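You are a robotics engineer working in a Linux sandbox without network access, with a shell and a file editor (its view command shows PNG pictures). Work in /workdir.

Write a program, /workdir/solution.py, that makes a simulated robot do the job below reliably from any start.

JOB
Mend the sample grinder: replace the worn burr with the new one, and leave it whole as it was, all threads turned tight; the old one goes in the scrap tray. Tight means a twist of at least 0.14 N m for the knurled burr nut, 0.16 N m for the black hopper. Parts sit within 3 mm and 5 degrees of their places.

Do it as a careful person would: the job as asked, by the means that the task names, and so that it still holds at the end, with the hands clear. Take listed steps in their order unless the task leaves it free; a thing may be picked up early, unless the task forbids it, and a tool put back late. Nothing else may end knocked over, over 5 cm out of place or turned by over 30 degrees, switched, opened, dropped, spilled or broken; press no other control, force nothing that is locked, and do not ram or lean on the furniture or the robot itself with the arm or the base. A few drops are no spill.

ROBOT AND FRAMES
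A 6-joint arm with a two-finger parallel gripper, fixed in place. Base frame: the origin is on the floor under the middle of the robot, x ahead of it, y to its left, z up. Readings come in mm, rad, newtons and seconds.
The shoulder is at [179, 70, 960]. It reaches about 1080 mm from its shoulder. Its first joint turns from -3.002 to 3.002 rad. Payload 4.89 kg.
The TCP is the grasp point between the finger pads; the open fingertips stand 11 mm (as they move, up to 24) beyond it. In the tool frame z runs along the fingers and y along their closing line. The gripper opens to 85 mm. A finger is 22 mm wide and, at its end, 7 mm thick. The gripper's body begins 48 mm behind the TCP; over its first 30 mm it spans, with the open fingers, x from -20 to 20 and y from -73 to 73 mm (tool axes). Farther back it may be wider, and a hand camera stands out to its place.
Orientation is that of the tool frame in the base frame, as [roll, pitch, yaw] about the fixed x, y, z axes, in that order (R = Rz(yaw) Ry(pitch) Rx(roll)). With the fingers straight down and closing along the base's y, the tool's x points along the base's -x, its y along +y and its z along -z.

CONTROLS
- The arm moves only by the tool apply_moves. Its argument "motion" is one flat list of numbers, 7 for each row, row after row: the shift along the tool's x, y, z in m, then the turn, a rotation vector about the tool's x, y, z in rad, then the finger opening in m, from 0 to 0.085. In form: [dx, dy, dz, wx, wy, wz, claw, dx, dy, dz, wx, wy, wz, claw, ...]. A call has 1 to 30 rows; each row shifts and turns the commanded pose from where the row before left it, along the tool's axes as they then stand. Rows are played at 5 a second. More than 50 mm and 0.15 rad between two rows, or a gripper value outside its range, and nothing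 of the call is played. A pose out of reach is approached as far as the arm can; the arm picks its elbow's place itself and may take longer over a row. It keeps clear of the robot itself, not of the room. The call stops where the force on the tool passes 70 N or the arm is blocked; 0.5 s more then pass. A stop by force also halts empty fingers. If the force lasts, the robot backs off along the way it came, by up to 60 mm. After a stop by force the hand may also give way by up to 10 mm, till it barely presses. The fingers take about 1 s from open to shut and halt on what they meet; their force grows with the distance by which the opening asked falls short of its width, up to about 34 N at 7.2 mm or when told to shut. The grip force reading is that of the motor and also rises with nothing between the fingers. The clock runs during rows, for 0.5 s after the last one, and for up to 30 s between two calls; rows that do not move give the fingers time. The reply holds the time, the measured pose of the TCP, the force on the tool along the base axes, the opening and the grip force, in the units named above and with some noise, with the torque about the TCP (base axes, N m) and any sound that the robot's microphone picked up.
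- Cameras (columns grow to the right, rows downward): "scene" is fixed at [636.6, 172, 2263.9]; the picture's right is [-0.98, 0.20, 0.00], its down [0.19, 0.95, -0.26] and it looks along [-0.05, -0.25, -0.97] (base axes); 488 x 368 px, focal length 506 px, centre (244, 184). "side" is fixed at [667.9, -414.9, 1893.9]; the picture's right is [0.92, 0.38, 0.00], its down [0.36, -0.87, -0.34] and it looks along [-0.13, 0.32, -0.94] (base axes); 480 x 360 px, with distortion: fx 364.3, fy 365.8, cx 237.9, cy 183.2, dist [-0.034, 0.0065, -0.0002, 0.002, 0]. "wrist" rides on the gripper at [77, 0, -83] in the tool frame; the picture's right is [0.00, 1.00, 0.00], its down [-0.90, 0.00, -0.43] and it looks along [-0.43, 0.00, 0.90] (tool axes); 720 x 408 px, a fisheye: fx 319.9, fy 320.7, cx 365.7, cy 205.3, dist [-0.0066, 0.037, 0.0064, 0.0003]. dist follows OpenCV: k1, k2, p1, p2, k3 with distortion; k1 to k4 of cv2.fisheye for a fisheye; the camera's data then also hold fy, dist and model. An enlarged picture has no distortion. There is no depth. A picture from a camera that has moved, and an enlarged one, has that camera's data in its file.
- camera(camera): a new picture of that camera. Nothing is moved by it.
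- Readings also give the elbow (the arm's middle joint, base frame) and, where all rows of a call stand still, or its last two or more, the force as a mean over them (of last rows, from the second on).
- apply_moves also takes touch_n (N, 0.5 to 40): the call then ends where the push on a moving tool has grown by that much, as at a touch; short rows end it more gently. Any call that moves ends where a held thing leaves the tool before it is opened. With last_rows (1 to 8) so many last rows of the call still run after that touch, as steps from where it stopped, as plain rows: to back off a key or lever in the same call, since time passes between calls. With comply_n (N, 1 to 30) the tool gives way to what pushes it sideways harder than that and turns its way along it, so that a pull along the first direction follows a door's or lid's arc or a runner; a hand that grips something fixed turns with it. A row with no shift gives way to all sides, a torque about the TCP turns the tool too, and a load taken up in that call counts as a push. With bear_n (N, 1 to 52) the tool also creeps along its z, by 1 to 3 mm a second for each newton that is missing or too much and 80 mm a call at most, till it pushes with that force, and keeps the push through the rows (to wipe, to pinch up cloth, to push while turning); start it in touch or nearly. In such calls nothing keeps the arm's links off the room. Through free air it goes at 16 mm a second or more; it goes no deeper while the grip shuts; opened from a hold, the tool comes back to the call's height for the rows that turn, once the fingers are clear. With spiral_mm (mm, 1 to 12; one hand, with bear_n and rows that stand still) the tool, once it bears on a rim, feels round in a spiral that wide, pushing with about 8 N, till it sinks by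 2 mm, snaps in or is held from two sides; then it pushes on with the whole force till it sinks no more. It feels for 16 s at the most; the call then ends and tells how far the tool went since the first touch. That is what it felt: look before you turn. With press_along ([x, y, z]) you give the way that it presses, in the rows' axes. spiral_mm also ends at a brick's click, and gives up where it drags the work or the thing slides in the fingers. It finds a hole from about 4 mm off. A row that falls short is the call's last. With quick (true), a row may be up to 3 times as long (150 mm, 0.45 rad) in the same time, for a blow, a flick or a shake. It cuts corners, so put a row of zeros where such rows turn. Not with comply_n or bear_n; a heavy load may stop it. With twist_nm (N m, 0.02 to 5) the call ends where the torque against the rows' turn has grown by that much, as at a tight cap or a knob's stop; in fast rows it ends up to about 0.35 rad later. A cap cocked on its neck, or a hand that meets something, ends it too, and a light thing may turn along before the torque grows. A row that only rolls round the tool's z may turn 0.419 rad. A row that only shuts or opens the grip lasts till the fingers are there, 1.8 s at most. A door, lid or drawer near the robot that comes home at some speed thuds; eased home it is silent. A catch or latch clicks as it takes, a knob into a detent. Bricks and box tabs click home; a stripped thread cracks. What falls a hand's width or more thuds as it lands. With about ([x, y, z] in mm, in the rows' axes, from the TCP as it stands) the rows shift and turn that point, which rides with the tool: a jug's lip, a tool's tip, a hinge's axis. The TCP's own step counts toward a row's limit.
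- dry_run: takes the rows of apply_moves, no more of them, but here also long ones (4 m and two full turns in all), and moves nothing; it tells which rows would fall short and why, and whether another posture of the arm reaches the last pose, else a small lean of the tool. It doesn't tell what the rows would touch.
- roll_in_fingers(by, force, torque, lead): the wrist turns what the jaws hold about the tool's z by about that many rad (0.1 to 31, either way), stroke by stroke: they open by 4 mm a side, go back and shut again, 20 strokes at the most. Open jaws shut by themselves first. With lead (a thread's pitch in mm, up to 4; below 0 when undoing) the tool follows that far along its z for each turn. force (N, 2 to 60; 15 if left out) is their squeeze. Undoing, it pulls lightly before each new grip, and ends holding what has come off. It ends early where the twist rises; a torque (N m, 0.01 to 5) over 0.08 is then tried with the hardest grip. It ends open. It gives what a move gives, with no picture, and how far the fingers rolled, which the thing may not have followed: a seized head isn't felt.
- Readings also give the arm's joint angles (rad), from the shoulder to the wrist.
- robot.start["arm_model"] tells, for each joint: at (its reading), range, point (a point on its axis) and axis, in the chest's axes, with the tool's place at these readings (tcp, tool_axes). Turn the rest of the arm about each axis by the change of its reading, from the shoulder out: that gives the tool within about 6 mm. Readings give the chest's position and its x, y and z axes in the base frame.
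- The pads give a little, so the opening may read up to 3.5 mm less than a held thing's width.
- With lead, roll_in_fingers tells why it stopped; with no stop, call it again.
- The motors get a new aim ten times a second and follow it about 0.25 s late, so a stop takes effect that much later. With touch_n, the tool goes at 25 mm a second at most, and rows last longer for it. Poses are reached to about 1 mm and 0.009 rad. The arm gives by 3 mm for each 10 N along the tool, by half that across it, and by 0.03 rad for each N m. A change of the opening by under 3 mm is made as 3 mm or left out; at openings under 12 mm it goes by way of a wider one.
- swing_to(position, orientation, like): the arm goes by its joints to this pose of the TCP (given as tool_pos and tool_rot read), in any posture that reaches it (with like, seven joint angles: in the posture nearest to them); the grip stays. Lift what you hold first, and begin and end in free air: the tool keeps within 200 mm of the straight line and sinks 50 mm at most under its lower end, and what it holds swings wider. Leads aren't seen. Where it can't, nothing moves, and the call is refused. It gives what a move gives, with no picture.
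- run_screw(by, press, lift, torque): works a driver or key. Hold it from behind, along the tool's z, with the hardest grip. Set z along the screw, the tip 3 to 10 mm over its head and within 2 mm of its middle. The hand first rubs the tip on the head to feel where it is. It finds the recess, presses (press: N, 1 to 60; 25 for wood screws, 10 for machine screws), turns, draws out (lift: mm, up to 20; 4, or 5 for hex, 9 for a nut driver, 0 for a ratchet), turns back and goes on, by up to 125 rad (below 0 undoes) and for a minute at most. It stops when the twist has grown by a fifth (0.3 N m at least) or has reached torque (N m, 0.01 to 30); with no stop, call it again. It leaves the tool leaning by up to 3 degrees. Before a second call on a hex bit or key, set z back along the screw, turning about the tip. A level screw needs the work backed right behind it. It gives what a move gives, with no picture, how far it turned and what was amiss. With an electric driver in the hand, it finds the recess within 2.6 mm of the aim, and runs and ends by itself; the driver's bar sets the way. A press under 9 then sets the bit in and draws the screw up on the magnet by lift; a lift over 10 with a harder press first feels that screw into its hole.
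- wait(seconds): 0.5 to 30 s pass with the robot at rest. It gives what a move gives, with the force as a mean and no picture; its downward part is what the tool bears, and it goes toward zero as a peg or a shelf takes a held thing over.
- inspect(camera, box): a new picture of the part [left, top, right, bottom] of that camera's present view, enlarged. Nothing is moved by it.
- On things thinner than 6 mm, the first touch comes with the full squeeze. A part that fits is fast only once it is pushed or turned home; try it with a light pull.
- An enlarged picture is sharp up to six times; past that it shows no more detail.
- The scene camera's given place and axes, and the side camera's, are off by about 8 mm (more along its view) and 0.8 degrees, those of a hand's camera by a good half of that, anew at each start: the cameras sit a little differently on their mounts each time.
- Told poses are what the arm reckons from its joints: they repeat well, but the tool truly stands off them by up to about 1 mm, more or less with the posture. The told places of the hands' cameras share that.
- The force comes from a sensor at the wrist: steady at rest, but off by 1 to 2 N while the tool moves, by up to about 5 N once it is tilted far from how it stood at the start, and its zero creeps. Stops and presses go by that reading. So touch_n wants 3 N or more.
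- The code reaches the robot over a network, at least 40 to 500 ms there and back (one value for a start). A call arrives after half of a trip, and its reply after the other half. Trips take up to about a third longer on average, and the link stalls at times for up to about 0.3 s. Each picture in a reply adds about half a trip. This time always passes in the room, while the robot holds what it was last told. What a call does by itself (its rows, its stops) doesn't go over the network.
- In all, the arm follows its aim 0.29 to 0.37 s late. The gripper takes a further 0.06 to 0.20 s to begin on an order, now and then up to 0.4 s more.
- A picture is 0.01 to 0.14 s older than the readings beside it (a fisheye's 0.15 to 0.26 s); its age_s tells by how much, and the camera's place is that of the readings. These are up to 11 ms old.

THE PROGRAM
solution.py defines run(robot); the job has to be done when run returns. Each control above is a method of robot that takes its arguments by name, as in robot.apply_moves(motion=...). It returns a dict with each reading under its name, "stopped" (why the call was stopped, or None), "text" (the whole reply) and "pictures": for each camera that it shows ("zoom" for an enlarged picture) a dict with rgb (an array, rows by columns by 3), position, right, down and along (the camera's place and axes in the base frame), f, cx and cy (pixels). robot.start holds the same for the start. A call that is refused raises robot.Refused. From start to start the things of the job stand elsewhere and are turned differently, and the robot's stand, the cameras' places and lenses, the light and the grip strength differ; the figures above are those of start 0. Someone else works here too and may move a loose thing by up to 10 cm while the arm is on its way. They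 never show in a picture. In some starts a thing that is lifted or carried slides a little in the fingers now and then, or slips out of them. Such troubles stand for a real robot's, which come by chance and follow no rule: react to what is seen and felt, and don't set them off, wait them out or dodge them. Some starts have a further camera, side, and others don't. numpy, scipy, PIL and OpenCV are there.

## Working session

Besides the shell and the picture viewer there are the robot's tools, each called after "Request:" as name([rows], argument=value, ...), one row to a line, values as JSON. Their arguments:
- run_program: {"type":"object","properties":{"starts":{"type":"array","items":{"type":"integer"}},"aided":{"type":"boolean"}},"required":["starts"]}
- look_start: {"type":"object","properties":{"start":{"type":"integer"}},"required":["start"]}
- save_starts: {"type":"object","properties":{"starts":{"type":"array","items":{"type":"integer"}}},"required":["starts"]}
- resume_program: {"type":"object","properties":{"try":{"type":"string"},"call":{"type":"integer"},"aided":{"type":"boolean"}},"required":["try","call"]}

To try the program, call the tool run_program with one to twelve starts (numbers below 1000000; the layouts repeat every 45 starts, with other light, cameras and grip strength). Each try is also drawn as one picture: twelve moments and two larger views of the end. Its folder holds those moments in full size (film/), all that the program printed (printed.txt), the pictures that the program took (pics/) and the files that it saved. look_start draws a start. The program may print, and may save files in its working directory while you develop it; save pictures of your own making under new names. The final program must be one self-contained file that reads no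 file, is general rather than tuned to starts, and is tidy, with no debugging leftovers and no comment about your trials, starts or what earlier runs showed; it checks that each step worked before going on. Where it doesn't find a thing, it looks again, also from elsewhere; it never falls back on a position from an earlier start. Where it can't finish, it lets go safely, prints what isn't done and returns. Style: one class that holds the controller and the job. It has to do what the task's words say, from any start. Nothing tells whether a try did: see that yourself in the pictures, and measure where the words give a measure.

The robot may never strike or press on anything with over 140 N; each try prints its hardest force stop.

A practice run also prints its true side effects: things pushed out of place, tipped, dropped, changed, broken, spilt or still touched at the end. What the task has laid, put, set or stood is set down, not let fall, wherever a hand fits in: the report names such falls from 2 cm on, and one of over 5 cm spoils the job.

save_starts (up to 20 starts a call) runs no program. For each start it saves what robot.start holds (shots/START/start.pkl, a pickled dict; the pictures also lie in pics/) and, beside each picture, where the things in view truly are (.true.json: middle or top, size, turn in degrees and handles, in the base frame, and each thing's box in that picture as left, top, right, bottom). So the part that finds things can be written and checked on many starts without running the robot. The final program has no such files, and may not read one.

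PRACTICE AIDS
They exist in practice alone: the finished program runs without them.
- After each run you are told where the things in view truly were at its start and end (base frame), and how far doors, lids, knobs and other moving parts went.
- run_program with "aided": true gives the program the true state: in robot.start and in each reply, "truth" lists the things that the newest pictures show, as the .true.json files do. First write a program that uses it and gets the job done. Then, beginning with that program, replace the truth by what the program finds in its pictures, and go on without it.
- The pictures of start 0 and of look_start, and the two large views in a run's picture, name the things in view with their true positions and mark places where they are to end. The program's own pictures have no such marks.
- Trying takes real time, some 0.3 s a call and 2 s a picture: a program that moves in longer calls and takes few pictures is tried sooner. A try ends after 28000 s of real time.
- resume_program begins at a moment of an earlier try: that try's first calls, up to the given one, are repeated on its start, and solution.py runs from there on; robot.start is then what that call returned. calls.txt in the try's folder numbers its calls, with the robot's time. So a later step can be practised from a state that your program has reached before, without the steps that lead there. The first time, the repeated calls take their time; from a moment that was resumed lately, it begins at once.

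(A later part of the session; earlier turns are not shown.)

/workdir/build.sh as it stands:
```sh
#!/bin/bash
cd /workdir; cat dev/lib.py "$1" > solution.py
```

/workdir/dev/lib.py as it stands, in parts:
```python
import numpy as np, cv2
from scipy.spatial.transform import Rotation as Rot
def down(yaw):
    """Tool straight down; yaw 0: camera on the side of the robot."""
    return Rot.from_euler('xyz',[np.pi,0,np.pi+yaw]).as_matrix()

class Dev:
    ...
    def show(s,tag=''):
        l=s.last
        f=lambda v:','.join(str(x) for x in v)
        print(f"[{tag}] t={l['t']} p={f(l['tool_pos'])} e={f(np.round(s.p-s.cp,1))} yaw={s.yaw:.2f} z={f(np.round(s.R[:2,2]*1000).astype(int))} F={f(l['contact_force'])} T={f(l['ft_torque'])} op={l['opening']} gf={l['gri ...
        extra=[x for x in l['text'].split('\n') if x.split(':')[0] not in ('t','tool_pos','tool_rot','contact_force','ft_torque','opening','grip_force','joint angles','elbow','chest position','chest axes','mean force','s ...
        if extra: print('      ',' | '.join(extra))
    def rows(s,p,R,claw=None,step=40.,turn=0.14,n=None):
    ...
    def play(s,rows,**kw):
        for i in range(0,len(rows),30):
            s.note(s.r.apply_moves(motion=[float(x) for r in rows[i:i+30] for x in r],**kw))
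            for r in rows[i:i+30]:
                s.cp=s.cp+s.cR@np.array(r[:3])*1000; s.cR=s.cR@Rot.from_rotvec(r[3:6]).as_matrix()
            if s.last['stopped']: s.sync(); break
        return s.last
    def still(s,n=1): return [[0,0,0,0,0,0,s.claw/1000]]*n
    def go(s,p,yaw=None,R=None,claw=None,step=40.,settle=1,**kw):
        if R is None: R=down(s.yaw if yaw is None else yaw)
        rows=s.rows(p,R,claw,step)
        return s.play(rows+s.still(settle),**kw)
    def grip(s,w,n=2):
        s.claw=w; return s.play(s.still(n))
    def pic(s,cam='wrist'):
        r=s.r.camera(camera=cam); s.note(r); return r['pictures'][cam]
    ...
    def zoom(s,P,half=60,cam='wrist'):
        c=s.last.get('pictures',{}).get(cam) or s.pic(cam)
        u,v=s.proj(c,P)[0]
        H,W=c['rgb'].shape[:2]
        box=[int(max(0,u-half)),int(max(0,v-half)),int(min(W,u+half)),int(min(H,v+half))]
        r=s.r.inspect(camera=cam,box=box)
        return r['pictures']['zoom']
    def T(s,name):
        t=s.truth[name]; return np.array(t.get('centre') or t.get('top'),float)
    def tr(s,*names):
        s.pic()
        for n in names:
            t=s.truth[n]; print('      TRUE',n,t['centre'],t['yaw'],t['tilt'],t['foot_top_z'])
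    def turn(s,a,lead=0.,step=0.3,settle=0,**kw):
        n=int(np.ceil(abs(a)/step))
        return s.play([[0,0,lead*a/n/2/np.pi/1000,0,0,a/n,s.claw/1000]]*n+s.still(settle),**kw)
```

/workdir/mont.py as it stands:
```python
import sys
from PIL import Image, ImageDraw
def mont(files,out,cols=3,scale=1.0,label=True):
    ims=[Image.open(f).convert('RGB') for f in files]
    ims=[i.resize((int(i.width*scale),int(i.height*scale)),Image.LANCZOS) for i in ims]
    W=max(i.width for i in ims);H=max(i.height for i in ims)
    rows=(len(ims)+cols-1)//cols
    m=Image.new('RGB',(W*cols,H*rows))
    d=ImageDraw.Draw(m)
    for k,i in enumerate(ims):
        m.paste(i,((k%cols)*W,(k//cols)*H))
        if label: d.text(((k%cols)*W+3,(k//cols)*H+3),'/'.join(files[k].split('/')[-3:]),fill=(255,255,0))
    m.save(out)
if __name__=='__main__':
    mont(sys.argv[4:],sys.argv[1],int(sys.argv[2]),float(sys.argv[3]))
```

Request:
run_program(starts=[0], aided=true)

```text
start 0: the program ran to its end; ended at 95 s after 63 calls; force stops 0; side effects: none; picture: runs/005_start0/film.png
truly, at the start (base frame, mm): sample grinder middle [604.0, -240.0, 999.0], turned -179.0 degrees; new burr middle [485.0, -97.0, 922.0], turned -167.0 degrees; red cutting ring middle [605.0, -262.0, 1061.0], turned -179.0 degrees; knurled burr nut middle [605.0, -262.0, 1084.0], turned -179.0 degrees; black hopper middle [605.0, -262.0, 1088.0], turned -179.0 degrees; worn burr middle [605.0, -262.0, 1065.0], turned -179.0 degrees; scrap top [790.0, -180.0, 914.0], turned -153.0 degrees
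truly, at the end (base frame, mm): sample grinder middle [604.0, -240.0, 999.0], turned -179.0 degrees; new burr middle [485.0, -97.0, 922.0], turned -167.0 degrees; red cutting ring middle [605.0, -262.0, 1061.0], turned -179.0 degrees; knurled burr nut middle [605.0, -262.0, 1084.0], turned -179.0 degrees; black hopper middle [604.0, -262.0, 1092.0], turned -113.0 degrees; worn burr middle [605.0, -262.0, 1065.0], turned -179.0 degrees; scrap top [790.0, -180.0, 914.0], turned -153.0 degrees; grinder leaflet middle [652.0, -485.0, 1043.0], turned -176.0 degrees; scrap tray middle [790.0, -180.0, 921.0], turned -153.0 degrees; top sink unit drawer middle [846.0, -272.0, 777.0], slid to 0.0 (shut 0.0, open 475.0)
truly, parts that move: top sink unit drawer slides from 0 (shut) to 475 (open) mm: 0 at the start, 0 to 0 on the way, 0 at the end
-262.6,1118.7 e=0.1,-0.6,1.7 yaw=-2.01 z=2,-3 F=0.2,0.1,-0.4 T=-0.01,0.02,-0.03 op=57.2 gf=32.8
[turn] t=66.3 p=605.1,-262.7,1118.9 e=0.1,-0.7,1.8 yaw=-1.50 z=-1,-3 F=-0.4,-0.9,-0.3 T=0.11,-0.1,-0.01 op=57.2 gf=32.9
[turn] t=67.5 p=605.2,-262.8,1118.9 e=0.2,-0.8,1.6 yaw=-1.01 z=1,1 F=-0.2,-0.3,-0.1 T=-0.01,-0.04,-0.01 op=57.2 gf=33.3
[turn] t=68.8 p=605.1,-262.9,1118.8 e=0.1,-0.9,1.3 yaw=-0.51 z=3,0 F=-0.2,-0.8,0.1 T=0.09,-0.05,-0.02 op=57.2 gf=32.6
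[turn] t=70.0 p=605.1,-262.8,1119.0 e=0.1,-0.8,1.4 yaw=-0.00 z=4,0 F=-0.1,-0.6,0.2 T=0.08,-0.03,0.0 op=57.2 gf=32.9
[turn] t=71.2 p=605.3,-262.4,1119.5 e=0.3,-0.4,1.7 yaw=0.49 z=2,2 F=0.4,0.7,0.4 T=-0.1,0.05,0.0 op=57.2 gf=33.2
[turn] t=72.4 p=605.3,-262.4,1119.7 e=0.3,-0.4,1.8 yaw=0.99 z=4,2 F=0.1,-0.5,-0.6 T=0.07,0.01,0.0 op=57.2 gf=32.8
[turn] t=73.6 p=605.2,-262.5,1119.8 e=0.2,-0.5,1.7 yaw=1.50 z=2,1 F=-0.2,-0.6,-0.1 T=0.1,-0.03,-0.01 op=57.2 gf=33.3
      TRUE black hopper [605.0, -262.0, 1094.0] 18.0 0 [1051.0, 1137.0]
      TRUE sample grinder [604.0, -240.0, 999.0] -179.0 0 [910.0, 1088.0]
[back] t=78.6 p=605.1,-262.6,1119.8 e=0.1,-0.6,1.7 yaw=-2.51 z=-1,1 F=-0.3,-0.5,-0.2 T=0.07,-0.05,0.0 op=75.7 gf=0.1
[gripped] t=80.6 p=605.0,-262.6,1119.9 e=0.0,-0.6,1.8 yaw=-2.51 z=-1,1 F=-0.2,-0.5,-0.4 T=0.07,-0.04,0.0 op=56.7 gf=26.2
[turn] t=81.8 p=605.0,-262.5,1119.9 e=0.0,-0.5,1.6 yaw=-2.01 z=0,0 F=0.3,-0.7,0.7 T=0.08,0.02,-0.01 op=56.7 gf=26.6
[turn] t=83.0 p=604.9,-262.5,1119.9 e=-0.1,-0.5,1.5 yaw=-1.51 z=2,-2 F=0.5,-0.4,0.1 T=0.05,0.05,0.0 op=56.7 gf=26.6
[turn] t=84.2 p=604.8,-262.5,1119.9 e=-0.2,-0.5,1.3 yaw=-1.01 z=3,-3 F=0.2,0.0,-0.3 T=0.01,0.01,-0.01 op=56.7 gf=26.0
[turn] t=85.4 p=605.1,-262.6,1120.2 e=0.1,-0.6,1.5 yaw=-0.50 z=-1,-1 F=0.3,-0.1,-0.3 T=0.03,-0.01,0.0 op=56.7 gf=26.3
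[turn] t=86.6 p=605.2,-262.5,1120.2 e=0.2,-0.5,1.3 yaw=-0.01 z=0,-2 F=-0.1,-0.5,-0.3 T=0.08,-0.03,0.01 op=56.7 gf=26.1
[turn] t=87.8 p=605.1,-262.7,1120.9 e=0.1,-0.7,1.9 yaw=0.49 z=3,-2 F=-0.3,-0.1,-0.2 T=0.04,-0.06,0.0 op=56.7 gf=26.2
[turn] t=89.0 p=604.9,-262.3,1121.2 e=-0.1,-0.3,2.0 yaw=0.99 z=1,-1 F=1.4,0.0,-0.6 T=0.07,-0.13,0.0 op=56.7 gf=26.1
[turn] t=90.2 p=605.0,-262.4,1121.1 e=0.0,-0.4,1.7 yaw=1.49 z=-1,-2 F=-0.3,-0.5,-0.1 T=0.05,-0.05,-0.01 op=56.7 gf=26.1
      TRUE black hopper [604.0, -262.0, 1094.0] -113.0 0 [1051.0, 1136.0]
      TRUE sample grinder [604.0, -240.0, 999.0] -179.0 0 [910.0, 1088.0]
[back] t=95.2 p=605.4,-262.4,1121.5 e=0.4,-0.4,2.1 yaw=-2.51 z=-3,5 F=0.4,-0.9,-0.3 T=0.12,0.05,0.0 op=75.1 gf=0.0
```

```bash
cd /workdir; cat $(ls -d runs/* | tail -1)/printed.txt | head -40
```

```text
[above] t=7.2 p=605.2,-262.6,1171.1 e=0.2,-0.6,1.1 yaw=-2.50 z=-4,-3 F=0.5,-0.3,-0.3 T=0.05,0.07,0.01 op=85.3 gf=0.1
[at grip] t=8.6 p=605.0,-262.9,1113.5 e=0.0,-0.9,0.5 yaw=-2.50 z=0,0 F=-0.1,0.0,-0.1 T=0.0,-0.02,0.01 op=85.3 gf=0.0
[gripped] t=10.8 p=604.8,-262.6,1113.7 e=-0.2,-0.6,0.7 yaw=-2.50 z=0,0 F=0.2,0.0,0.1 T=0.03,0.02,0.02 op=57.7 gf=32.8
[turn] t=13.0 p=604.9,-262.7,1113.9 e=-0.1,-0.7,0.7 yaw=-2.00 z=1,-2 F=0.4,-0.5,0.0 T=0.09,0.02,-0.02 op=57.7 gf=33.0
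[turn] t=14.2 p=605.0,-262.7,1114.0 e=0.0,-0.7,0.7 yaw=-1.50 z=2,-2 F=0.7,-0.1,0.3 T=0.0,0.07,-0.03 op=57.7 gf=33.1
[turn] t=15.4 p=605.1,-262.5,1114.0 e=0.1,-0.5,0.5 yaw=-1.00 z=4,-3 F=-0.1,-0.4,0.5 T=0.09,-0.21,-0.02 op=57.7 gf=33.1
[turn] t=16.6 p=605.2,-262.4,1114.1 e=0.2,-0.4,0.5 yaw=-0.50 z=2,1 F=0.3,-0.4,0.4 T=0.1,0.04,-0.03 op=57.7 gf=33.2
[turn] t=17.8 p=605.2,-262.3,1114.3 e=0.2,-0.3,0.5 yaw=0.00 z=3,0 F=0.9,-0.8,-0.3 T=0.16,0.12,-0.03 op=57.7 gf=32.7
[turn] t=19.1 p=605.2,-262.2,1114.5 e=0.2,-0.2,0.5 yaw=0.50 z=1,-1 F=0.6,-0.2,-0.5 T=0.06,0.07,-0.04 op=57.7 gf=32.8
[turn] t=20.4 p=605.3,-262.2,1115.0 e=0.3,-0.2,0.9 yaw=1.00 z=0,-3 F=-0.5,-0.1,0.0 T=0.05,-0.05,-0.04 op=57.7 gf=32.7
[turn] t=21.6 p=605.2,-262.1,1115.2 e=0.2,-0.1,0.9 yaw=1.50 z=3,-2 F=-0.2,-0.3,-0.6 T=0.06,-0.19,-0.04 op=57.7 gf=33.1
      TRUE black hopper [605.0, -262.0, 1090.0] 50.0 0 [1047.0, 1132.0]
      TRUE sample grinder [604.0, -240.0, 999.0] -179.0 0 [910.0, 1088.0]
[back] t=26.9 p=605.1,-262.1,1115.2 e=0.1,-0.1,0.9 yaw=-2.50 z=-2,-1 F=0.6,-0.6,-0.5 T=0.07,0.08,0.0 op=74.9 gf=0.0
[gripped] t=29.1 p=605.2,-262.3,1115.5 e=0.2,-0.3,1.2 yaw=-2.50 z=1,-1 F=0.6,-0.4,-0.2 T=0.05,0.08,0.0 op=56.4 gf=26.7
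[turn] t=30.3 p=605.0,-262.3,1115.4 e=0.0,-0.3,1.0 yaw=-2.01 z=2,-3 F=0.4,0.0,0.0 T=0.01,0.06,-0.03 op=56.4 gf=26.3
[turn] t=31.5 p=605.0,-262.3,1115.6 e=0.0,-0.3,1.0 yaw=-1.50 z=4,-2 F=-0.5,-0.5,0.2 T=0.07,-0.26,-0.03 op=56.4 gf=26.1
[turn] t=32.8 p=605.0,-262.4,1115.7 e=0.0,-0.4,0.9 yaw=-1.00 z=1,1 F=-0.5,-0.9,0.1 T=0.11,-0.26,-0.04 op=56.4 gf=25.8
[turn] t=34.0 p=605.0,-262.4,1115.9 e=0.0,-0.4,1.0 yaw=-0.50 z=1,1 F=0.3,0.0,0.3 T=-0.02,0.03,-0.01 op=56.4 gf=26.0
[turn] t=35.2 p=604.9,-262.2,1116.1 e=-0.1,-0.2,1.0 yaw=-0.00 z=2,1 F=-0.2,-0.6,0.2 T=0.09,-0.04,-0.04 op=56.4 gf=26.0
[turn] t=36.4 p=604.9,-262.2,1116.2 e=-0.1,-0.2,1.0 yaw=0.50 z=3,0 F=0.2,-0.5,0.3 T=0.08,0.02,-0.01 op=56.4 gf=25.4
[turn] t=37.6 p=604.9,-262.2,1116.4 e=-0.1,-0.2,1.0 yaw=0.99 z=4,0 F=0.6,-0.6,-0.5 T=0.09,0.08,-0.03 op=56.4 gf=25.7
[turn] t=38.8 p=604.9,-262.2,1116.5 e=-0.1,-0.2,1.0 yaw=1.49 z=4,0 F=-0.1,-0.4,0.0 T=0.06,-0.03,-0.03 op=56.4 gf=26.1
      TRUE black hopper [605.0, -262.0, 1091.0] -80.0 0 [1049.0, 1134.0]
      TRUE sample grinder [604.0, -240.0, 999.0] -179.0 0 [910.0, 1088.0]
[back] t=44.1 p=604.9,-262.6,1116.7 e=-0.1,-0.6,1.2 yaw=-2.50 z=-2,3 F=0.3,-0.4,-0.2 T=0.06,0.03,-0.01 op=75.7 gf=0.0
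[gripped] t=46.3 p=604.9,-262.6,1116.8 e=-0.1,-0.6,1.3 yaw=-2.50 z=-2,3 F=0.3,-0.6,-0.1 T=0.08,0.0,-0.01 op=58.0 gf=33.2
[turn] t=47.5 p=605.0,-262.6,1116.9 e=0.0,-0.6,1.2 yaw=-2.00 z=-2,-1 F=0.4,-0.3,0.0 T=0.01,-0.01,-0.02 op=58.0 gf=32.3
[turn] t=48.7 p=605.2,-262.6,1117.1 e=0.2,-0.6,1.2 yaw=-1.50 z=1,-2 F=-0.1,-0.8,0.0 T=0.11,-0.07,-0.02 op=58.0 gf=33.0
[turn] t=50.0 p=605.2,-262.4,1117.3 e=0.2,-0.4,1.3 yaw=-1.01 z=2,-2 F=1.1,0.1,-0.2 T=0.02,0.13,-0.01 op=58.0 gf=33.0
[turn] t=51.2 p=605.3,-262.3,1117.4 e=0.3,-0.3,1.2 yaw=-0.51 z=1,-2 F=0.5,0.3,-0.2 T=0.0,0.02,-0.04 op=58.0 gf=32.5
[turn] t=52.4 p=605.4,-262.2,1117.6 e=0.4,-0.2,1.3 yaw=-0.00 z=0,-4 F=0.3,-0.2,0.3 T=0.04,-0.11,-0.03 op=58.0 gf=33.2
[turn] t=53.6 p=605.3,-262.0,1117.7 e=0.3,0.0,1.2 yaw=0.50 z=3,-5 F=-0.2,-0.4,-0.2 T=0.11,-0.01,-0.05 op=58.0 gf=33.0
[turn] t=54.8 p=605.1,-262.1,1117.9 e=0.1,-0.1,1.2 yaw=0.99 z=4,-5 F=-1.3,0.4,-0.5 T=-0.01,-0.32,-0.03 op=58.0 gf=33.2
[turn] t=56.0 p=605.0,-262.1,1118.1 e=0.0,-0.1,1.3 yaw=1.49 z=6,-3 F=-0.8,-0.2,-0.6 T=0.04,-0.22,-0.03 op=58.0 gf=33.2
      TRUE black hopper [605.0, -262.0, 1092.0] 149.0 0 [1050.0, 1135.0]
      TRUE sample grinder [604.0, -240.0, 999.0] -179.0 0 [910.0, 1088.0]
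[back] t=61.4 p=605.0,-262.3,1118.2 e=0.0,-0.3,1.4 yaw=-2.51 z=4,-2 F=0.1,-0.9,0.0 T=0.13,0.01,0.0 op=75.1 gf=0.0
[gripped] t=63.8 p=605.0,-262.4,1118.3 e=0.0,-0.4,1.5 yaw=-2.51 z=4,-2 F=0.2,-0.9,0.2 T=0.13,0.02,0.01 op=57.2 gf=32.7
[turn] t=65.1 p=605.1,-262.6,1118.7 e=0.1,-0.6,1.7 yaw=-2.01 z=2,-3 F=0.2,0.1,-0.4 T=-0.01,0.02,-0.03 op=57.2 gf=32.8
```

```bash
cd /workdir; cat >> dev/lib.py <<'E'
    def fine(s,p,yaw,tol=0.4,tries=3):
        p=np.array(p,float)
        for i in range(tries):
            e=p-s.p
            if np.linalg.norm(e[:2])<tol: break
            s.go(s.cp+e,yaw,settle=0)
    def stroke(s,a,w_grip,w_open,lead,back=True,**kw):
        s.grip(w_grip,1)
        s.turn(a,lead,0.4,**kw); s.show('stroke')
        if back:
            s.grip(w_open,1); s.turn(-a,0,0.4)
    def lower(s,dz,touch=4,step=2.):
        n=int(np.ceil(dz/step))
        s.play([[0,0,dz/n/1000,0,0,0,s.claw/1000]]*n,touch_n=touch)
    def up(s,dz,step=40.):
        s.go(s.cp+[0,0,dz],R=s.cR,step=step,settle=0)
E
cat > dev/e4.py <<'E'
def run(robot):
    d=Dev(robot)
    H=d.T('black hopper'); B=d.T('new burr'); x,y=H[:2]
    d.go([x,y,1170],-2.8); d.go([x,y,1120],-2.8); d.show('at grip')
    for k in range(3):
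        d.stroke(-4.8,45,72,2.,back=k<2,twist_nm=0.45)
    d.up(3); d.show('pull 3')
    d.up(45,10); d.show('lifted'); d.tr('black hopper')
    d.go([x,y,1220],0); d.go([720,-90,1220],0); d.go([720,-90,1000],0); d.lower(30); d.show('hopper down')
    d.grip(75,1); d.up(80); d.tr('black hopper')
    d.go([720,-90,1200],0); d.go([x,y,1140],0); d.zoom([x,y,1065],70)
    d.go([x,y,1076],0); d.grip(40,1); d.show('ring'); d.pic()
    d.up(3); d.show('pull 3')
    d.up(55,10); d.show('lifted'); d.tr('red cutting ring')
    d.go([x,y,1170],0); d.go([620,-80,1170],0); d.go([620,-80,955],0); d.lower(24); d.show('ring down')
    d.grip(70,1); d.up(60); d.tr('red cutting ring'); d.zoom(d.T('red cutting ring'),70)
    d.go([620,-80,1170],0); d.go([x,y,1140],0); d.zoom([x,y,1065],70)
    d.go([x-60,y,1110],0); d.zoom([x,y,1065],70)
    d.go([x,y,1140],-2.8,claw=35); d.go([x,y,1103],-2.8); d.show('nut'); d.pic()
    for k in range(4):
        d.stroke(-4.8,10,30,1.,back=True,twist_nm=0.45); d.tr('knurled burr nut')
E
./build.sh dev/e4.py
```

```text
(no output)
```

Request:
run_program(starts=[0], aided=true)

```text
start 0: the program ran to its end; ended at 124 s after 71 calls; force stops 0; side effects: none; picture: runs/006_start0/film.png
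truly, at the start (base frame, mm): sample grinder middle [604.0, -240.0, 999.0], turned -179.0 degrees; new burr middle [485.0, -97.0, 922.0], turned -167.0 degrees; red cutting ring middle [605.0, -262.0, 1061.0], turned -179.0 degrees; knurled burr nut middle [605.0, -262.0, 1084.0], turned -179.0 degrees; black hopper middle [605.0, -262.0, 1088.0], turned -179.0 degrees; worn burr middle [605.0, -262.0, 1065.0], turned -179.0 degrees; scrap top [790.0, -180.0, 914.0], turned -153.0 degrees
truly, at the end (base frame, mm): sample grinder middle [604.0, -240.0, 999.0], turned -179.0 degrees; new burr middle [485.0, -97.0, 922.0], turned -167.0 degrees; red cutting ring middle [620.0, -80.0, 926.0], turned -179.0 degrees; knurled burr nut middle [605.0, -262.0, 1088.0], turned -159.0 degrees; black hopper middle [718.0, -90.0, 952.0], turned 173.0 degrees; worn burr middle [605.0, -262.0, 1065.0], turned -179.0 degrees; scrap top [790.0, -180.0, 914.0], turned -153.0 degrees; grinder leaflet middle [652.0, -485.0, 1043.0], turned -176.0 degrees; scrap tray middle [790.0, -180.0, 921.0], turned -153.0 degrees; top sink unit drawer middle [846.0, -272.0, 777.0], slid to 0.0 (shut 0.0, open 475.0)
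truly, parts that move: top sink unit drawer slides from 0 (shut) to 475 (open) mm: 0 at the start, 0 to 0 on the way, 0 at the end; second sink unit drawer slides from 0 (shut) to 475 (open) mm: 0 at the start, 0 to 0 on the way, 0 at the end
.6,-0.1,-1.7 yaw=2.00 z=-5,0 F=0.1,-0.5,-0.6 T=0.07,0.02,-0.02 op=57.7 gf=33.5
      TRUE black hopper [604.0, -263.0, 1140.0] -73.0 1 [1097.0, 1183.0]
[hopper down] t=45.8 p=719.9,-90.3,983.4 e=0.0,0.0,0.0 yaw=0.00 z=0,0 F=0.2,-0.3,0.2 T=-0.01,-0.04,0.02 op=57.7 gf=34.2 STOP=stopped in row 11: the force on the tool changed by as much as was asked; the commanded pose now lies on the row's line, as far along as the tool got
       stopped in row 11: the force on the tool changed by as much as was asked; the commanded pose now lies on the row's line, as far along as the tool got
      TRUE black hopper [718.0, -90.0, 952.0] 173.0 0 [910.0, 995.0]
[ring] t=57.0 p=603.9,-261.4,1077.1 e=-1.1,0.6,1.1 yaw=-0.00 z=0,-1 F=0.3,-0.2,2.2 T=0.06,0.04,0.0 op=52.0 gf=33.7
[pull 3] t=58.3 p=604.0,-261.7,1078.5 e=-1.0,0.3,-0.5 yaw=-0.00 z=-1,-1 F=0.3,-0.8,-1.3 T=0.04,0.02,-0.01 op=52.0 gf=33.8
[lifted] t=60.3 p=604.0,-261.4,1134.3 e=-1.0,0.6,0.3 yaw=-0.00 z=-1,-1 F=0.7,-0.9,-0.6 T=0.12,0.09,-0.02 op=52.0 gf=33.5
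      TRUE red cutting ring [605.0, -261.0, 1118.0] -179.0 0 [1102.0, 1134.0]
[ring down] t=68.7 p=619.3,-79.9,942.0 e=0.0,0.0,0.0 yaw=-0.00 z=-1,-1 F=0.7,0.0,0.9 T=-0.04,0.08,0.01 op=52.0 gf=33.7 STOP=stopped in row 9: the force on the tool changed by as much as was asked; the commanded pose now lies on the row's line, as far along as the tool got
       stopped in row 9: the force on the tool changed by as much as was asked; the commanded pose now lies on the row's line, as far along as the tool got
      TRUE red cutting ring [620.0, -80.0, 926.0] -179.0 0 [910.0, 942.0]
[nut] t=85.0 p=605.4,-262.0,1102.7 e=0.4,0.0,-0.3 yaw=-2.80 z=-1,3 F=0.7,-0.2,-0.1 T=0.02,0.08,0.01 op=35.1 gf=0.0
[stroke] t=90.4 p=605.2,-262.4,1103.4 e=0.2,-0.4,-0.4 yaw=2.01 z=1,-2 F=-1.0,-3.4,0.3 T=-0.06,-0.09,-0.01 op=20.8 gf=32.7
      TRUE knurled burr nut [605.0, -262.0, 1085.0] 97.0 0 [1078.0, 1093.0]
[stroke] t=99.9 p=605.3,-262.5,1104.8 e=0.3,-0.5,0.3 yaw=2.01 z=-2,-3 F=-0.2,-3.1,-0.2 T=0.01,-0.01,-0.01 op=20.3 gf=31.4
      TRUE knurled burr nut [605.0, -262.0, 1086.0] 10.0 0 [1079.0, 1094.0]
[stroke] t=109.2 p=605.2,-262.6,1105.8 e=0.2,-0.6,0.5 yaw=2.01 z=2,-1 F=0.1,-3.8,-0.1 T=0.11,0.02,-0.02 op=20.8 gf=31.8
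      TRUE knurled burr nut [605.0, -262.0, 1087.0] -74.0 0 [1080.0, 1095.0]
[stroke] t=118.8 p=605.2,-262.6,1107.0 e=0.2,-0.6,0.9 yaw=2.00 z=3,-3 F=0.3,-2.6,-3.0 T=-0.09,-0.01,-0.03 op=20.8 gf=33.9
      TRUE knurled burr nut [605.0, -262.0, 1088.0] -159.0 0 [1081.0, 1096.0]
```

```bash
cd /workdir; R=$(ls -d runs/* | tail -1); head -8 $R/printed.txt; ls $R/pics/*.png | xargs -n1 basename | tr '\n' ' '
```

```text
[at grip] t=6.4 p=604.1,-261.9,1119.0 e=-0.9,0.1,-1.0 yaw=-2.80 z=-1,3 F=0.0,-0.1,0.4 T=0.01,0.0,0.0 op=85.3 gf=0.1
[stroke] t=11.6 p=604.7,-261.5,1121.2 e=-0.3,0.5,-0.3 yaw=2.00 z=2,5 F=-0.2,1.9,0.3 T=0.16,-0.19,-0.04 op=56.7 gf=33.6
[stroke] t=21.5 p=604.9,-261.8,1122.7 e=-0.1,0.2,-0.4 yaw=2.00 z=4,0 F=3.4,1.1,2.4 T=0.02,-0.21,-0.05 op=56.4 gf=33.4
[stroke] t=31.4 p=605.0,-262.0,1123.8 e=0.0,0.0,-0.8 yaw=2.00 z=1,0 F=0.9,-1.3,2.3 T=0.07,-0.1,-0.03 op=57.7 gf=33.8
[pull 3] t=32.4 p=605.2,-261.7,1125.1 e=0.2,0.3,-2.5 yaw=2.00 z=-4,0 F=1.6,-1.0,-0.9 T=0.15,0.03,-0.01 op=57.7 gf=33.5
[lifted] t=34.2 p=604.4,-262.1,1170.9 e=-0.6,-0.1,-1.7 yaw=2.00 z=-5,0 F=0.1,-0.5,-0.6 T=0.07,0.02,-0.02 op=57.7 gf=33.5
      TRUE black hopper [604.0, -263.0, 1140.0] -73.0 1 [1097.0, 1183.0]
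[hopper down] t=45.8 p=719.9,-90.3,983.4 e=0.0,0.0,0.0 yaw=0.00 z=0,0 F=0.2,-0.3,0.2 T=-0.01,-0.04,0.02 op=57.7 gf=34.2 STOP=stopped in row 11: the force on the tool changed by as much as was asked; the commanded pose now lies on the row's line, as far along as the tool got
000_scene.png 000_side.png 000_wrist.png 020_wrist.png 029_wrist.png 033_wrist.png 034_zoom.png 038_wrist.png 041_wrist.png 050_wrist.png 051_wrist.png 052_zoom.png 056_wrist.png 057_zoom.png 059_wrist.png 060_zoom.png 064_wrist.png 070_wrist.png 077_wrist.png 083_wrist.png 089_wrist.png 
```

```bash
cd /workdir; R=runs/006_start0/pics; python3 mont.py m.png 4 0.66 $R/034_zoom.png $R/052_zoom.png $R/057_zoom.png $R/060_zoom.png;  python3 mont.py m2.png 3 0.85 $R/020_wrist.png $R/029_wrist.png $R/038_wrist.png $R/041_wrist.png $R/064_wrist.png $R/089_wrist.png
```

```text
(no output)
```

View /workdir/m.png

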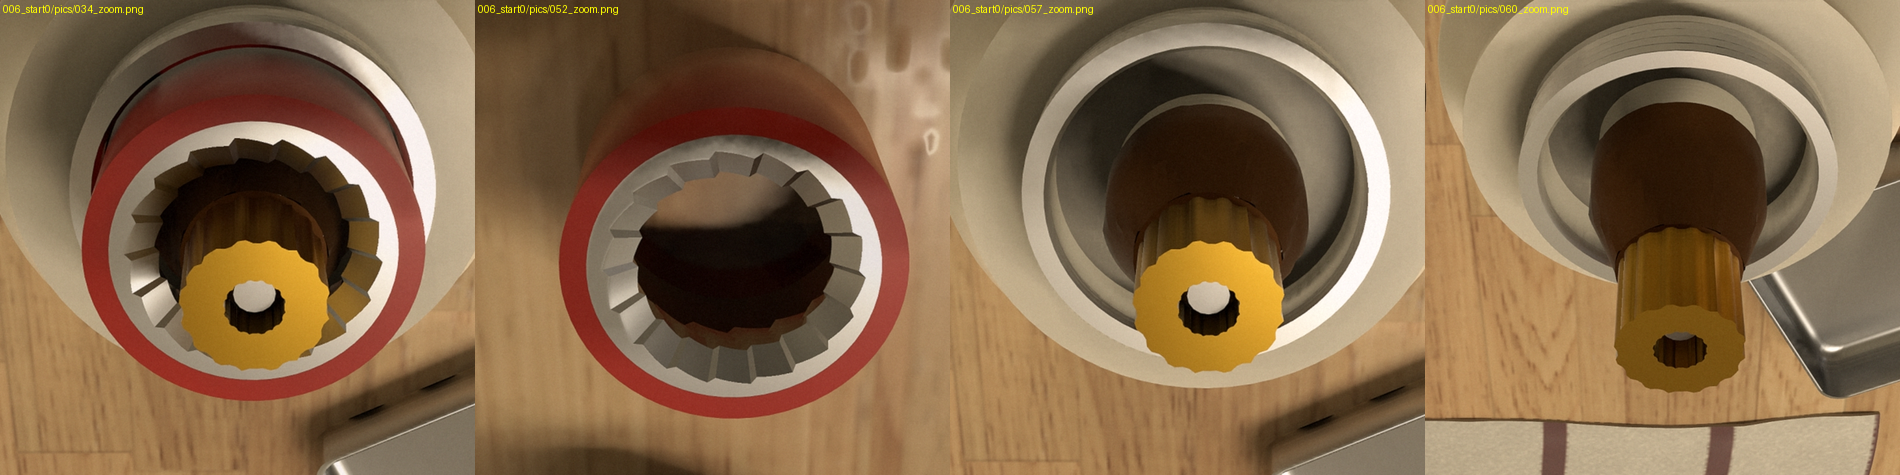

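View /workdir/m2.png

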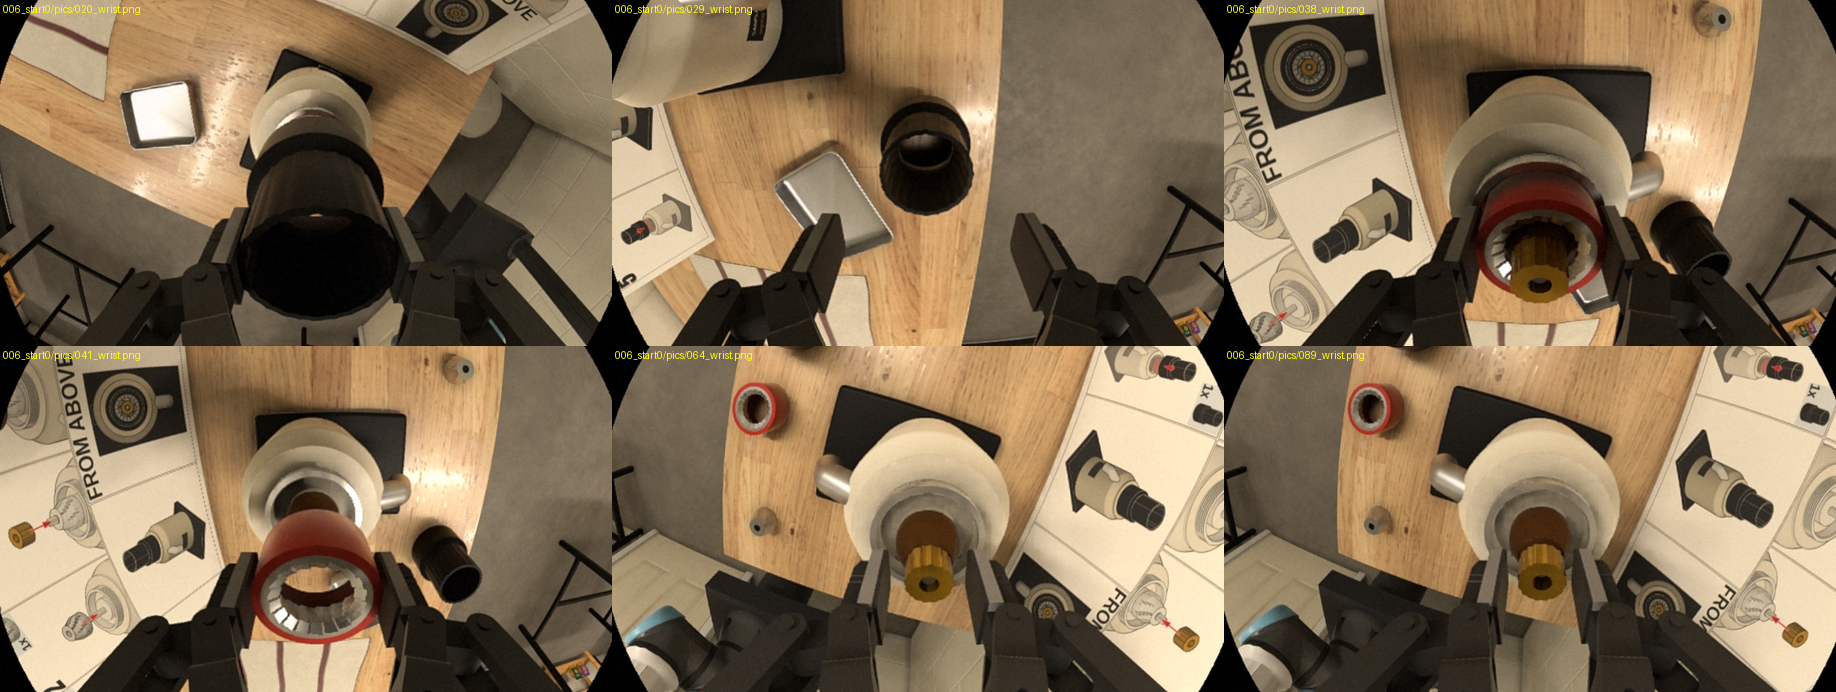

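```bash
cd /workdir; tail -3 runs/006_start0/calls.txt; cat > dev/e5.py <<'E'
def run(robot):
    d=Dev(robot); d.claw=30; d.pic()
    x,y=605,-262
    for k in range(6):
        d.stroke(-4.8,10,30,1.25,back=False,twist_nm=0.45)
        z=d.p[2]
        d.play([[0,0,-0.002,0,0,0,d.claw/1000]]*4,touch_n=5); d.show('pull'); d.tr('knurled burr nut')
        if not d.last['stopped']: break
        d.go([x,y,z],R=d.cR)
        d.grip(30,1); d.turn(4.8,0,0.4)
    d.up(25,10); d.show('lifted'); d.tr('knurled burr nut'); d.zoom(d.p-[0,0,10],70)
    d.go([x,y,1160],0); d.go([500,-200,1160],0); d.go([500,-200,950],0); d.lower(24); d.show('nut down')
    d.grip(40,1); d.up(40); d.tr('knurled burr nut'); d.zoom(d.T('knurled burr nut'),60)
    d.go([500,-200,1160],0); d.go([x,y,1140],0,claw=50); d.zoom([x,y,1075],70)
    d.go([x,y,1082],0); d.grip(15,2); d.show('burr'); d.pic()
    d.up(3); d.show('pull 3')
    d.up(50,10); d.show('lifted'); d.tr('worn burr')
    d.go([x,y,1160],0); d.go([790,-180,1160],0); d.go([790,-180,950],0); d.lower(24); d.show('burr down')
    d.grip(45,1); d.up(60); d.tr('worn burr')
    d.go([790,-180,1160],0); d.go([x,y,1130],0); d.zoom([x,y,1070],70)
    d.go([x-70,y,1110],0); d.zoom([x,y,1070],70)
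    d.go([x-70,y,1160],0); d.go([485,-97,1160],0,claw=50); d.go([485,-97,939],0); d.grip(15,2); d.show('new burr'); d.pic()
    d.up(50); d.tr('new burr');  d.zoom(d.p-[0,0,10],70)
    d.go([485,-97,1160],0); d.go([x,y,1160],0); d.go([x,y,1122],0); d.fine([x,y,1122],0); d.show('over'); d.tr('new burr'); d.zoom(d.p-[0,0,20],70)
E
./build.sh dev/e5.py
```

```text
69 120.2 s apply_moves
70 123.4 s apply_moves
71 123.6 s camera
```

Request:
resume_program(try="006_start0", call=71, aided=true)

```text
start 0: the program ran to its end; ended at 231 s after 81 calls; force stops 0; side effects: sg cone is still touched; picture: runs/007_start0/film.png
truly, at the start (base frame, mm): sample grinder middle [604.0, -240.0, 999.0], turned -179.0 degrees; new burr middle [485.0, -97.0, 922.0], turned -167.0 degrees; red cutting ring middle [605.0, -262.0, 1061.0], turned -179.0 degrees; knurled burr nut middle [605.0, -262.0, 1084.0], turned -179.0 degrees; black hopper middle [605.0, -262.0, 1088.0], turned -179.0 degrees; worn burr middle [605.0, -262.0, 1065.0], turned -179.0 degrees; scrap top [790.0, -180.0, 914.0], turned -153.0 degrees
truly, at the end (base frame, mm): sample grinder middle [604.0, -240.0, 999.0], turned -179.0 degrees; new burr middle [605.0, -262.0, 1103.0], turned -167.0 degrees; red cutting ring middle [620.0, -80.0, 926.0], turned -179.0 degrees; knurled burr nut middle [500.0, -197.0, 917.0], turned 106.0 degrees; black hopper middle [718.0, -90.0, 952.0], turned 173.0 degrees; worn burr middle [790.0, -180.0, 926.0], turned -180.0 degrees; scrap top [790.0, -180.0, 914.0], turned -153.0 degrees; grinder leaflet middle [652.0, -485.0, 1043.0], turned -176.0 degrees; scrap tray middle [790.0, -180.0, 921.0], turned -153.0 degrees; top sink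 unit drawer middle [846.0, -272.0, 777.0], slid to 0.0 (shut 0.0, open 475.0)
truly, parts that move: top sink unit drawer slides from 0 (shut) to 475 (open) mm: 0 at the start, 0 to 0 on the way, 0 at the end; second sink unit drawer slides from 0 (shut) to 475 (open) mm: 0 at the start, 0 to 0 on the way, 0 at the end
the tool changed by as much as was asked; the commanded pose now lies on the row's line, as far along as the tool got
      TRUE knurled burr nut [605.0, -262.0, 1091.0] -55.0 0 [1084.0, 1099.0]
[stroke] t=165.6 p=605.0,-262.0,1113.0 e=0.0,-0.0,0.6 yaw=2.00 z=4,-6 F=2.5,-6.3,-0.2 T=-0.12,-0.1,0.01 op=20.0 gf=33.4
[pull] t=167.2 p=605.3,-259.6,1121.0 e=0.3,2.4,0.6 yaw=2.00 z=3,2 F=0.2,-1.3,-0.3 T=0.17,0.02,0.0 op=20.0 gf=33.1
      TRUE knurled burr nut [605.0, -259.0, 1100.0] -139.0 0 [1093.0, 1108.0]
[lifted] t=168.9 p=604.8,-260.0,1146.0 e=-0.2,2.0,0.6 yaw=2.00 z=-4,0 F=0.4,-0.4,-1.0 T=0.05,0.05,0.0 op=20.0 gf=33.3
      TRUE knurled burr nut [604.0, -260.0, 1125.0] -139.0 0 [1117.0, 1133.0]
[nut down] t=180.3 p=499.9,-196.9,938.7 e=0.0,0.0,0.0 yaw=-0.00 z=0,9 F=0.4,-0.4,0.6 T=0.04,0.01,0.02 op=20.0 gf=32.5 STOP=stopped in row 9: the force on the tool changed by as much as was asked; the commanded pose now lies on the row's line, as far along as the tool got
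       stopped in row 9: the force on the tool changed by as much as was asked; the commanded pose now lies on the row's line, as far along as the tool got
      TRUE knurled burr nut [500.0, -197.0, 917.0] 106.0 0 [910.0, 925.0]
[burr] t=191.3 p=605.1,-261.8,1082.2 e=0.1,0.2,0.2 yaw=-0.00 z=0,-4 F=0.0,-1.2,0.2 T=0.09,0.03,0.02 op=32.5 gf=34.2
[pull 3] t=192.6 p=605.2,-261.6,1084.9 e=0.2,0.4,-0.1 yaw=0.00 z=0,-4 F=0.4,-1.5,-1.0 T=0.21,0.06,0.0 op=32.5 gf=33.5
[lifted] t=194.4 p=604.8,-261.4,1135.4 e=-0.2,0.6,0.4 yaw=0.00 z=0,-4 F=-0.3,-1.0,-1.7 T=0.14,-0.04,0.0 op=32.5 gf=33.4
      TRUE worn burr [604.0, -262.0, 1118.0] -180.0 0 [1106.0, 1130.0]
[burr down] t=202.1 p=790.1,-180.4,943.0 e=0.0,0.0,0.0 yaw=0.00 z=0,-4 F=0.4,-0.1,0.5 T=-0.03,0.0,0.02 op=32.5 gf=33.8 STOP=stopped in row 6: the force on the tool changed by as much as was asked; the commanded pose now lies on the row's line, as far along as the tool got
       stopped in row 6: the force on the tool changed by as much as was asked; the commanded pose now lies on the row's line, as far along as the tool got
      TRUE worn burr [790.0, -180.0, 926.0] -180.0 0 [914.0, 938.0]
[new burr] t=219.1 p=484.8,-96.5,940.2 e=-0.2,0.5,1.2 yaw=-0.00 z=-3,0 F=0.2,-0.8,0.4 T=0.08,0.02,0.01 op=33.5 gf=33.5
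      TRUE new burr [485.0, -97.0, 972.0] -167.0 0 [960.0, 984.0]
[over] t=229.9 p=605.2,-262.5,1121.0 e=0.7,0.3,0.6 yaw=-0.00 z=-3,0 F=-0.2,-0.7,-0.8 T=0.1,-0.03,0.01 op=33.5 gf=34.0
      TRUE new burr [605.0, -263.0, 1103.0] -167.0 0 [1091.0, 1115.0]
```

```bash
cd /workdir; R=$(ls -d runs/* | tail -1); echo $R; head -18 $R/printed.txt | grep -v '^ *stopped'| cut -c1-170; ls $R/pics/*.png | xargs -n1 basename | tr '\n' ' '; tail -2 $R/calls.txt
```

```text
runs/007_start0
[stroke] t=128.6 p=605.3,-262.5,1108.9 e=0.0,-1.0,0.2 yaw=2.01 z=2,-1 F=-0.1,-3.1,-0.5 T=-0.1,0.02,-0.03 op=20.0 gf=32.5
[pull] t=130.0 p=605.3,-262.5,1108.9 e=0.0,0.0,0.0 yaw=2.01 z=1,1 F=-0.4,-0.8,-1.0 T=0.07,-0.01,0.01 op=20.0 gf=31.9 STOP=stopped in row 3: the force on the tool changed 
      TRUE knurled burr nut [605.0, -262.0, 1089.0] 116.0 0 [1082.0, 1097.0]
[stroke] t=140.8 p=605.0,-262.3,1110.4 e=0.0,-0.3,0.5 yaw=2.00 z=3,-3 F=-0.1,-4.2,-0.1 T=-0.03,0.02,-0.03 op=20.8 gf=32.5
[pull] t=142.2 p=605.0,-262.4,1110.4 e=0.0,0.0,0.0 yaw=2.00 z=1,-2 F=0.1,-1.5,-0.9 T=0.12,0.01,-0.01 op=20.8 gf=32.4 STOP=stopped in row 3: the force on the tool changed 
      TRUE knurled burr nut [605.0, -262.0, 1090.0] 31.0 0 [1083.0, 1098.0]
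[stroke] t=152.7 p=605.4,-262.8,1111.4 e=0.4,-0.8,0.0 yaw=2.00 z=-1,-2 F=-0.4,-5.7,-1.1 T=-0.02,-0.1,-0.03 op=20.8 gf=34.3
[pull] t=154.0 p=605.4,-262.8,1111.4 e=0.0,0.0,0.0 yaw=2.01 z=0,-2 F=-0.2,-3.1,0.0 T=0.04,0.02,-0.03 op=20.8 gf=33.6 STOP=stopped in row 3: the force on the tool changed 
      TRUE knurled burr nut [605.0, -262.0, 1091.0] -55.0 0 [1084.0, 1099.0]
[stroke] t=165.6 p=605.0,-262.0,1113.0 e=0.0,-0.0,0.6 yaw=2.00 z=4,-6 F=2.5,-6.3,-0.2 T=-0.12,-0.1,0.01 op=20.0 gf=33.4
[pull] t=167.2 p=605.3,-259.6,1121.0 e=0.3,2.4,0.6 yaw=2.00 z=3,2 F=0.2,-1.3,-0.3 T=0.17,0.02,0.0 op=20.0 gf=33.1
      TRUE knurled burr nut [605.0, -259.0, 1100.0] -139.0 0 [1093.0, 1108.0]
[lifted] t=168.9 p=604.8,-260.0,1146.0 e=-0.2,2.0,0.6 yaw=2.00 z=-4,0 F=0.4,-0.4,-1.0 T=0.05,0.05,0.0 op=20.0 gf=33.3
      TRUE knurled burr nut [604.0, -260.0, 1125.0] -139.0 0 [1117.0, 1133.0]
[nut down] t=180.3 p=499.9,-196.9,938.7 e=0.0,0.0,0.0 yaw=-0.00 z=0,9 F=0.4,-0.4,0.6 T=0.04,0.01,0.02 op=20.0 gf=32.5 STOP=stopped in row 9: the force on the tool changed
090_wrist.png 091_wrist.png 096_wrist.png 105_wrist.png 113_wrist.png 121_wrist.png 123_wrist.png 125_wrist.png 126_zoom.png 134_wrist.png 135_wrist.png 136_zoom.png 139_wrist.png 140_zoom.png 144_wrist.png 147_wrist.png 155_wrist.png 158_wrist.png 159_zoom.png 161_wrist.png 162_zoom.png 168_wrist.png 170_wrist.png 171_wrist.png 172_zoom.png 180_wrist.png 181_wrist.png 182_zoom.png 151 230.4 s camera
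152 230.7 s inspect
```

```bash
cd /workdir; R=runs/007_start0/pics; python3 mont.py m.png 4 0.6 $R/126_zoom.png $R/136_zoom.png $R/140_zoom.png $R/159_zoom.png $R/162_zoom.png $R/172_zoom.png $R/182_zoom.png $R/155_wrist.png
```

```text
(no output)
```

View /workdir/m.png

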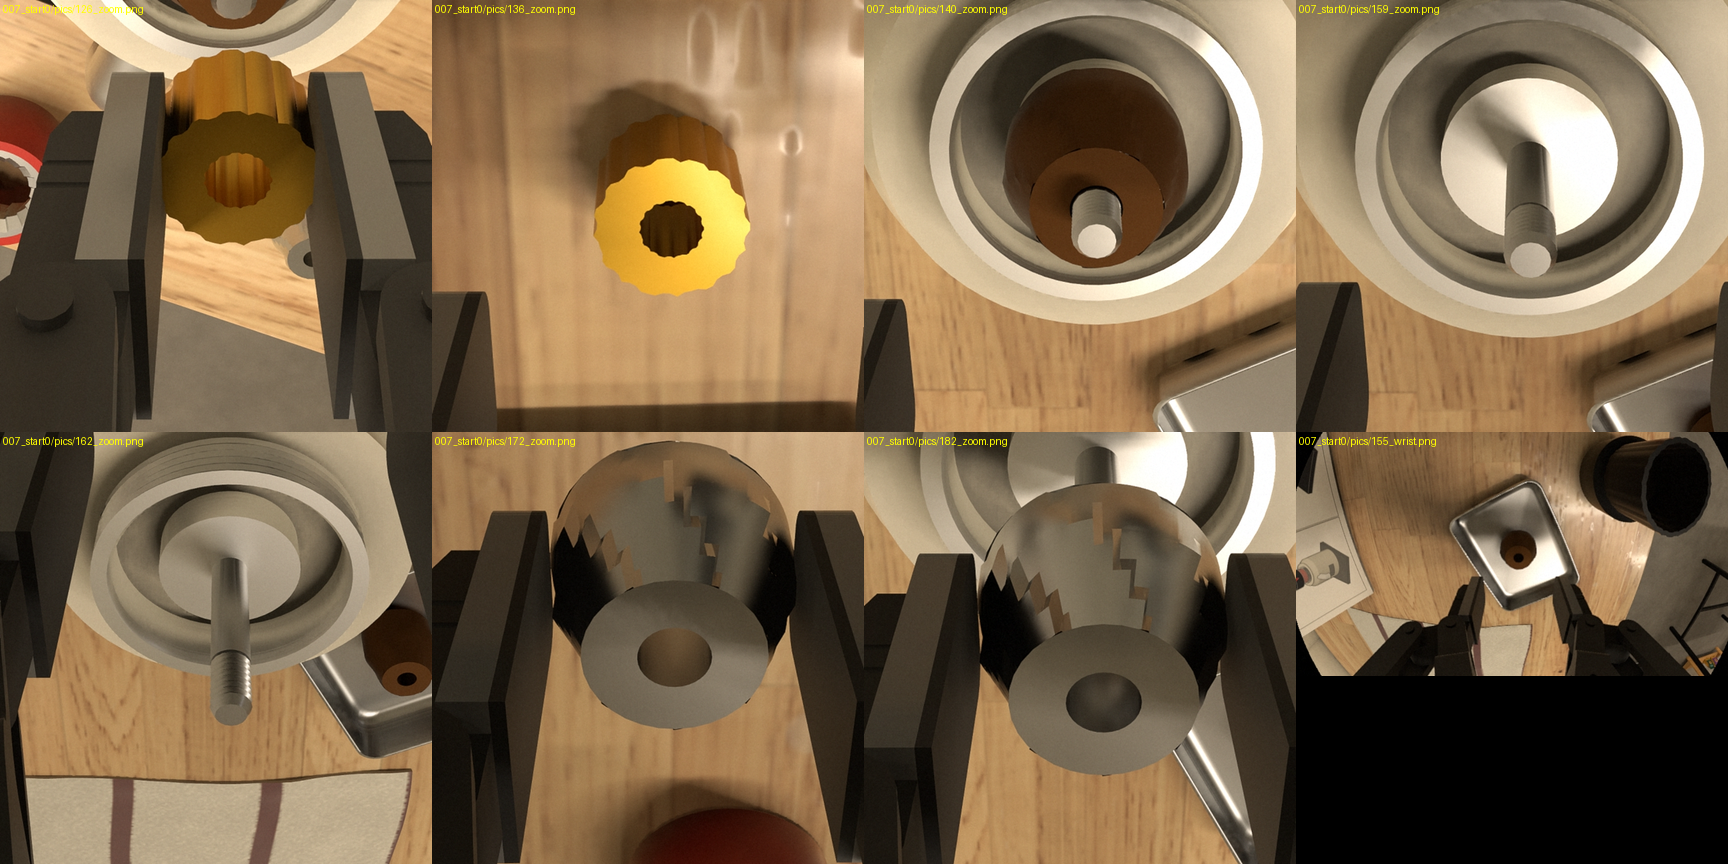

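```bash
cd /workdir; python3 - <<'E'
s=open('dev/lib.py').read()
old=s[s.index("            for r in rows[i:i+30]:\n"):s.index("        return s.last\n    def still")]
new="""            chunk=rows[i:i+30]; st=s.last['stopped']
            m=re.search(r'row (\\d+)',st or '')
            if m: chunk=chunk[:int(m.group(1))]
            start=s.cp
            for r in chunk:
                s.cp=s.cp+s.cR@np.array(r[:3])*1000; s.cR=s.cR@Rot.from_rotvec(r[3:6]).as_matrix()
            if st or 'bear_n' in kw:
                s.cp=np.array([s.cp[0],s.cp[1],s.p[2]]); s.cR=down(s.yaw)
            if st: break
"""
s=s.replace(old,new).replace("import numpy as np, cv2","import numpy as np, cv2, re")
s=s.replace("""+(f" STOP={l['stopped']}" if l['stopped'] else ''))""","""+(f" STOP={l['stopped'][:70]}" if l['stopped'] else ''))""")
s=s.replace("if x.split(':')[0] not in","if not x.startswith('stopped in') and x.split(':')[0] not in")
open('dev/lib.py','w').write(s)
E
cat > dev/e6.py <<'E'
def run(robot):
    d=Dev(robot); d.claw=15; d.pic()
    x,y=605,-262
    d.lower(44,5); d.show('burr in'); d.tr('new burr')
    d.grip(45,1); d.up(60); d.tr('new burr'); d.zoom([x,y,1075],70)
    d.go([x,y,1160],0,claw=40); d.go([500,-197,1160],0); d.go([500,-197,936],0); d.grip(5,2); d.show('nut')
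    d.up(224); d.go([x,y,1160],2.0); d.go([x,y,1118],2.0); d.fine([x,y,1118],2.0); d.show('over'); d.tr('knurled burr nut')
    d.lower(14,4,1.); d.show('touch'); d.tr('knurled burr nut')
    for k in range(7):
        d.grip(5,1)
        d.turn(4.8,1.25,0.4,twist_nm=0.1); d.show('stroke'); d.tr('knurled burr nut')
        if d.last['stopped']: break
        d.grip(30,1); d.turn(-4.8,0,0.4)
E
./build.sh dev/e6.py
```

```text
(no output)
```

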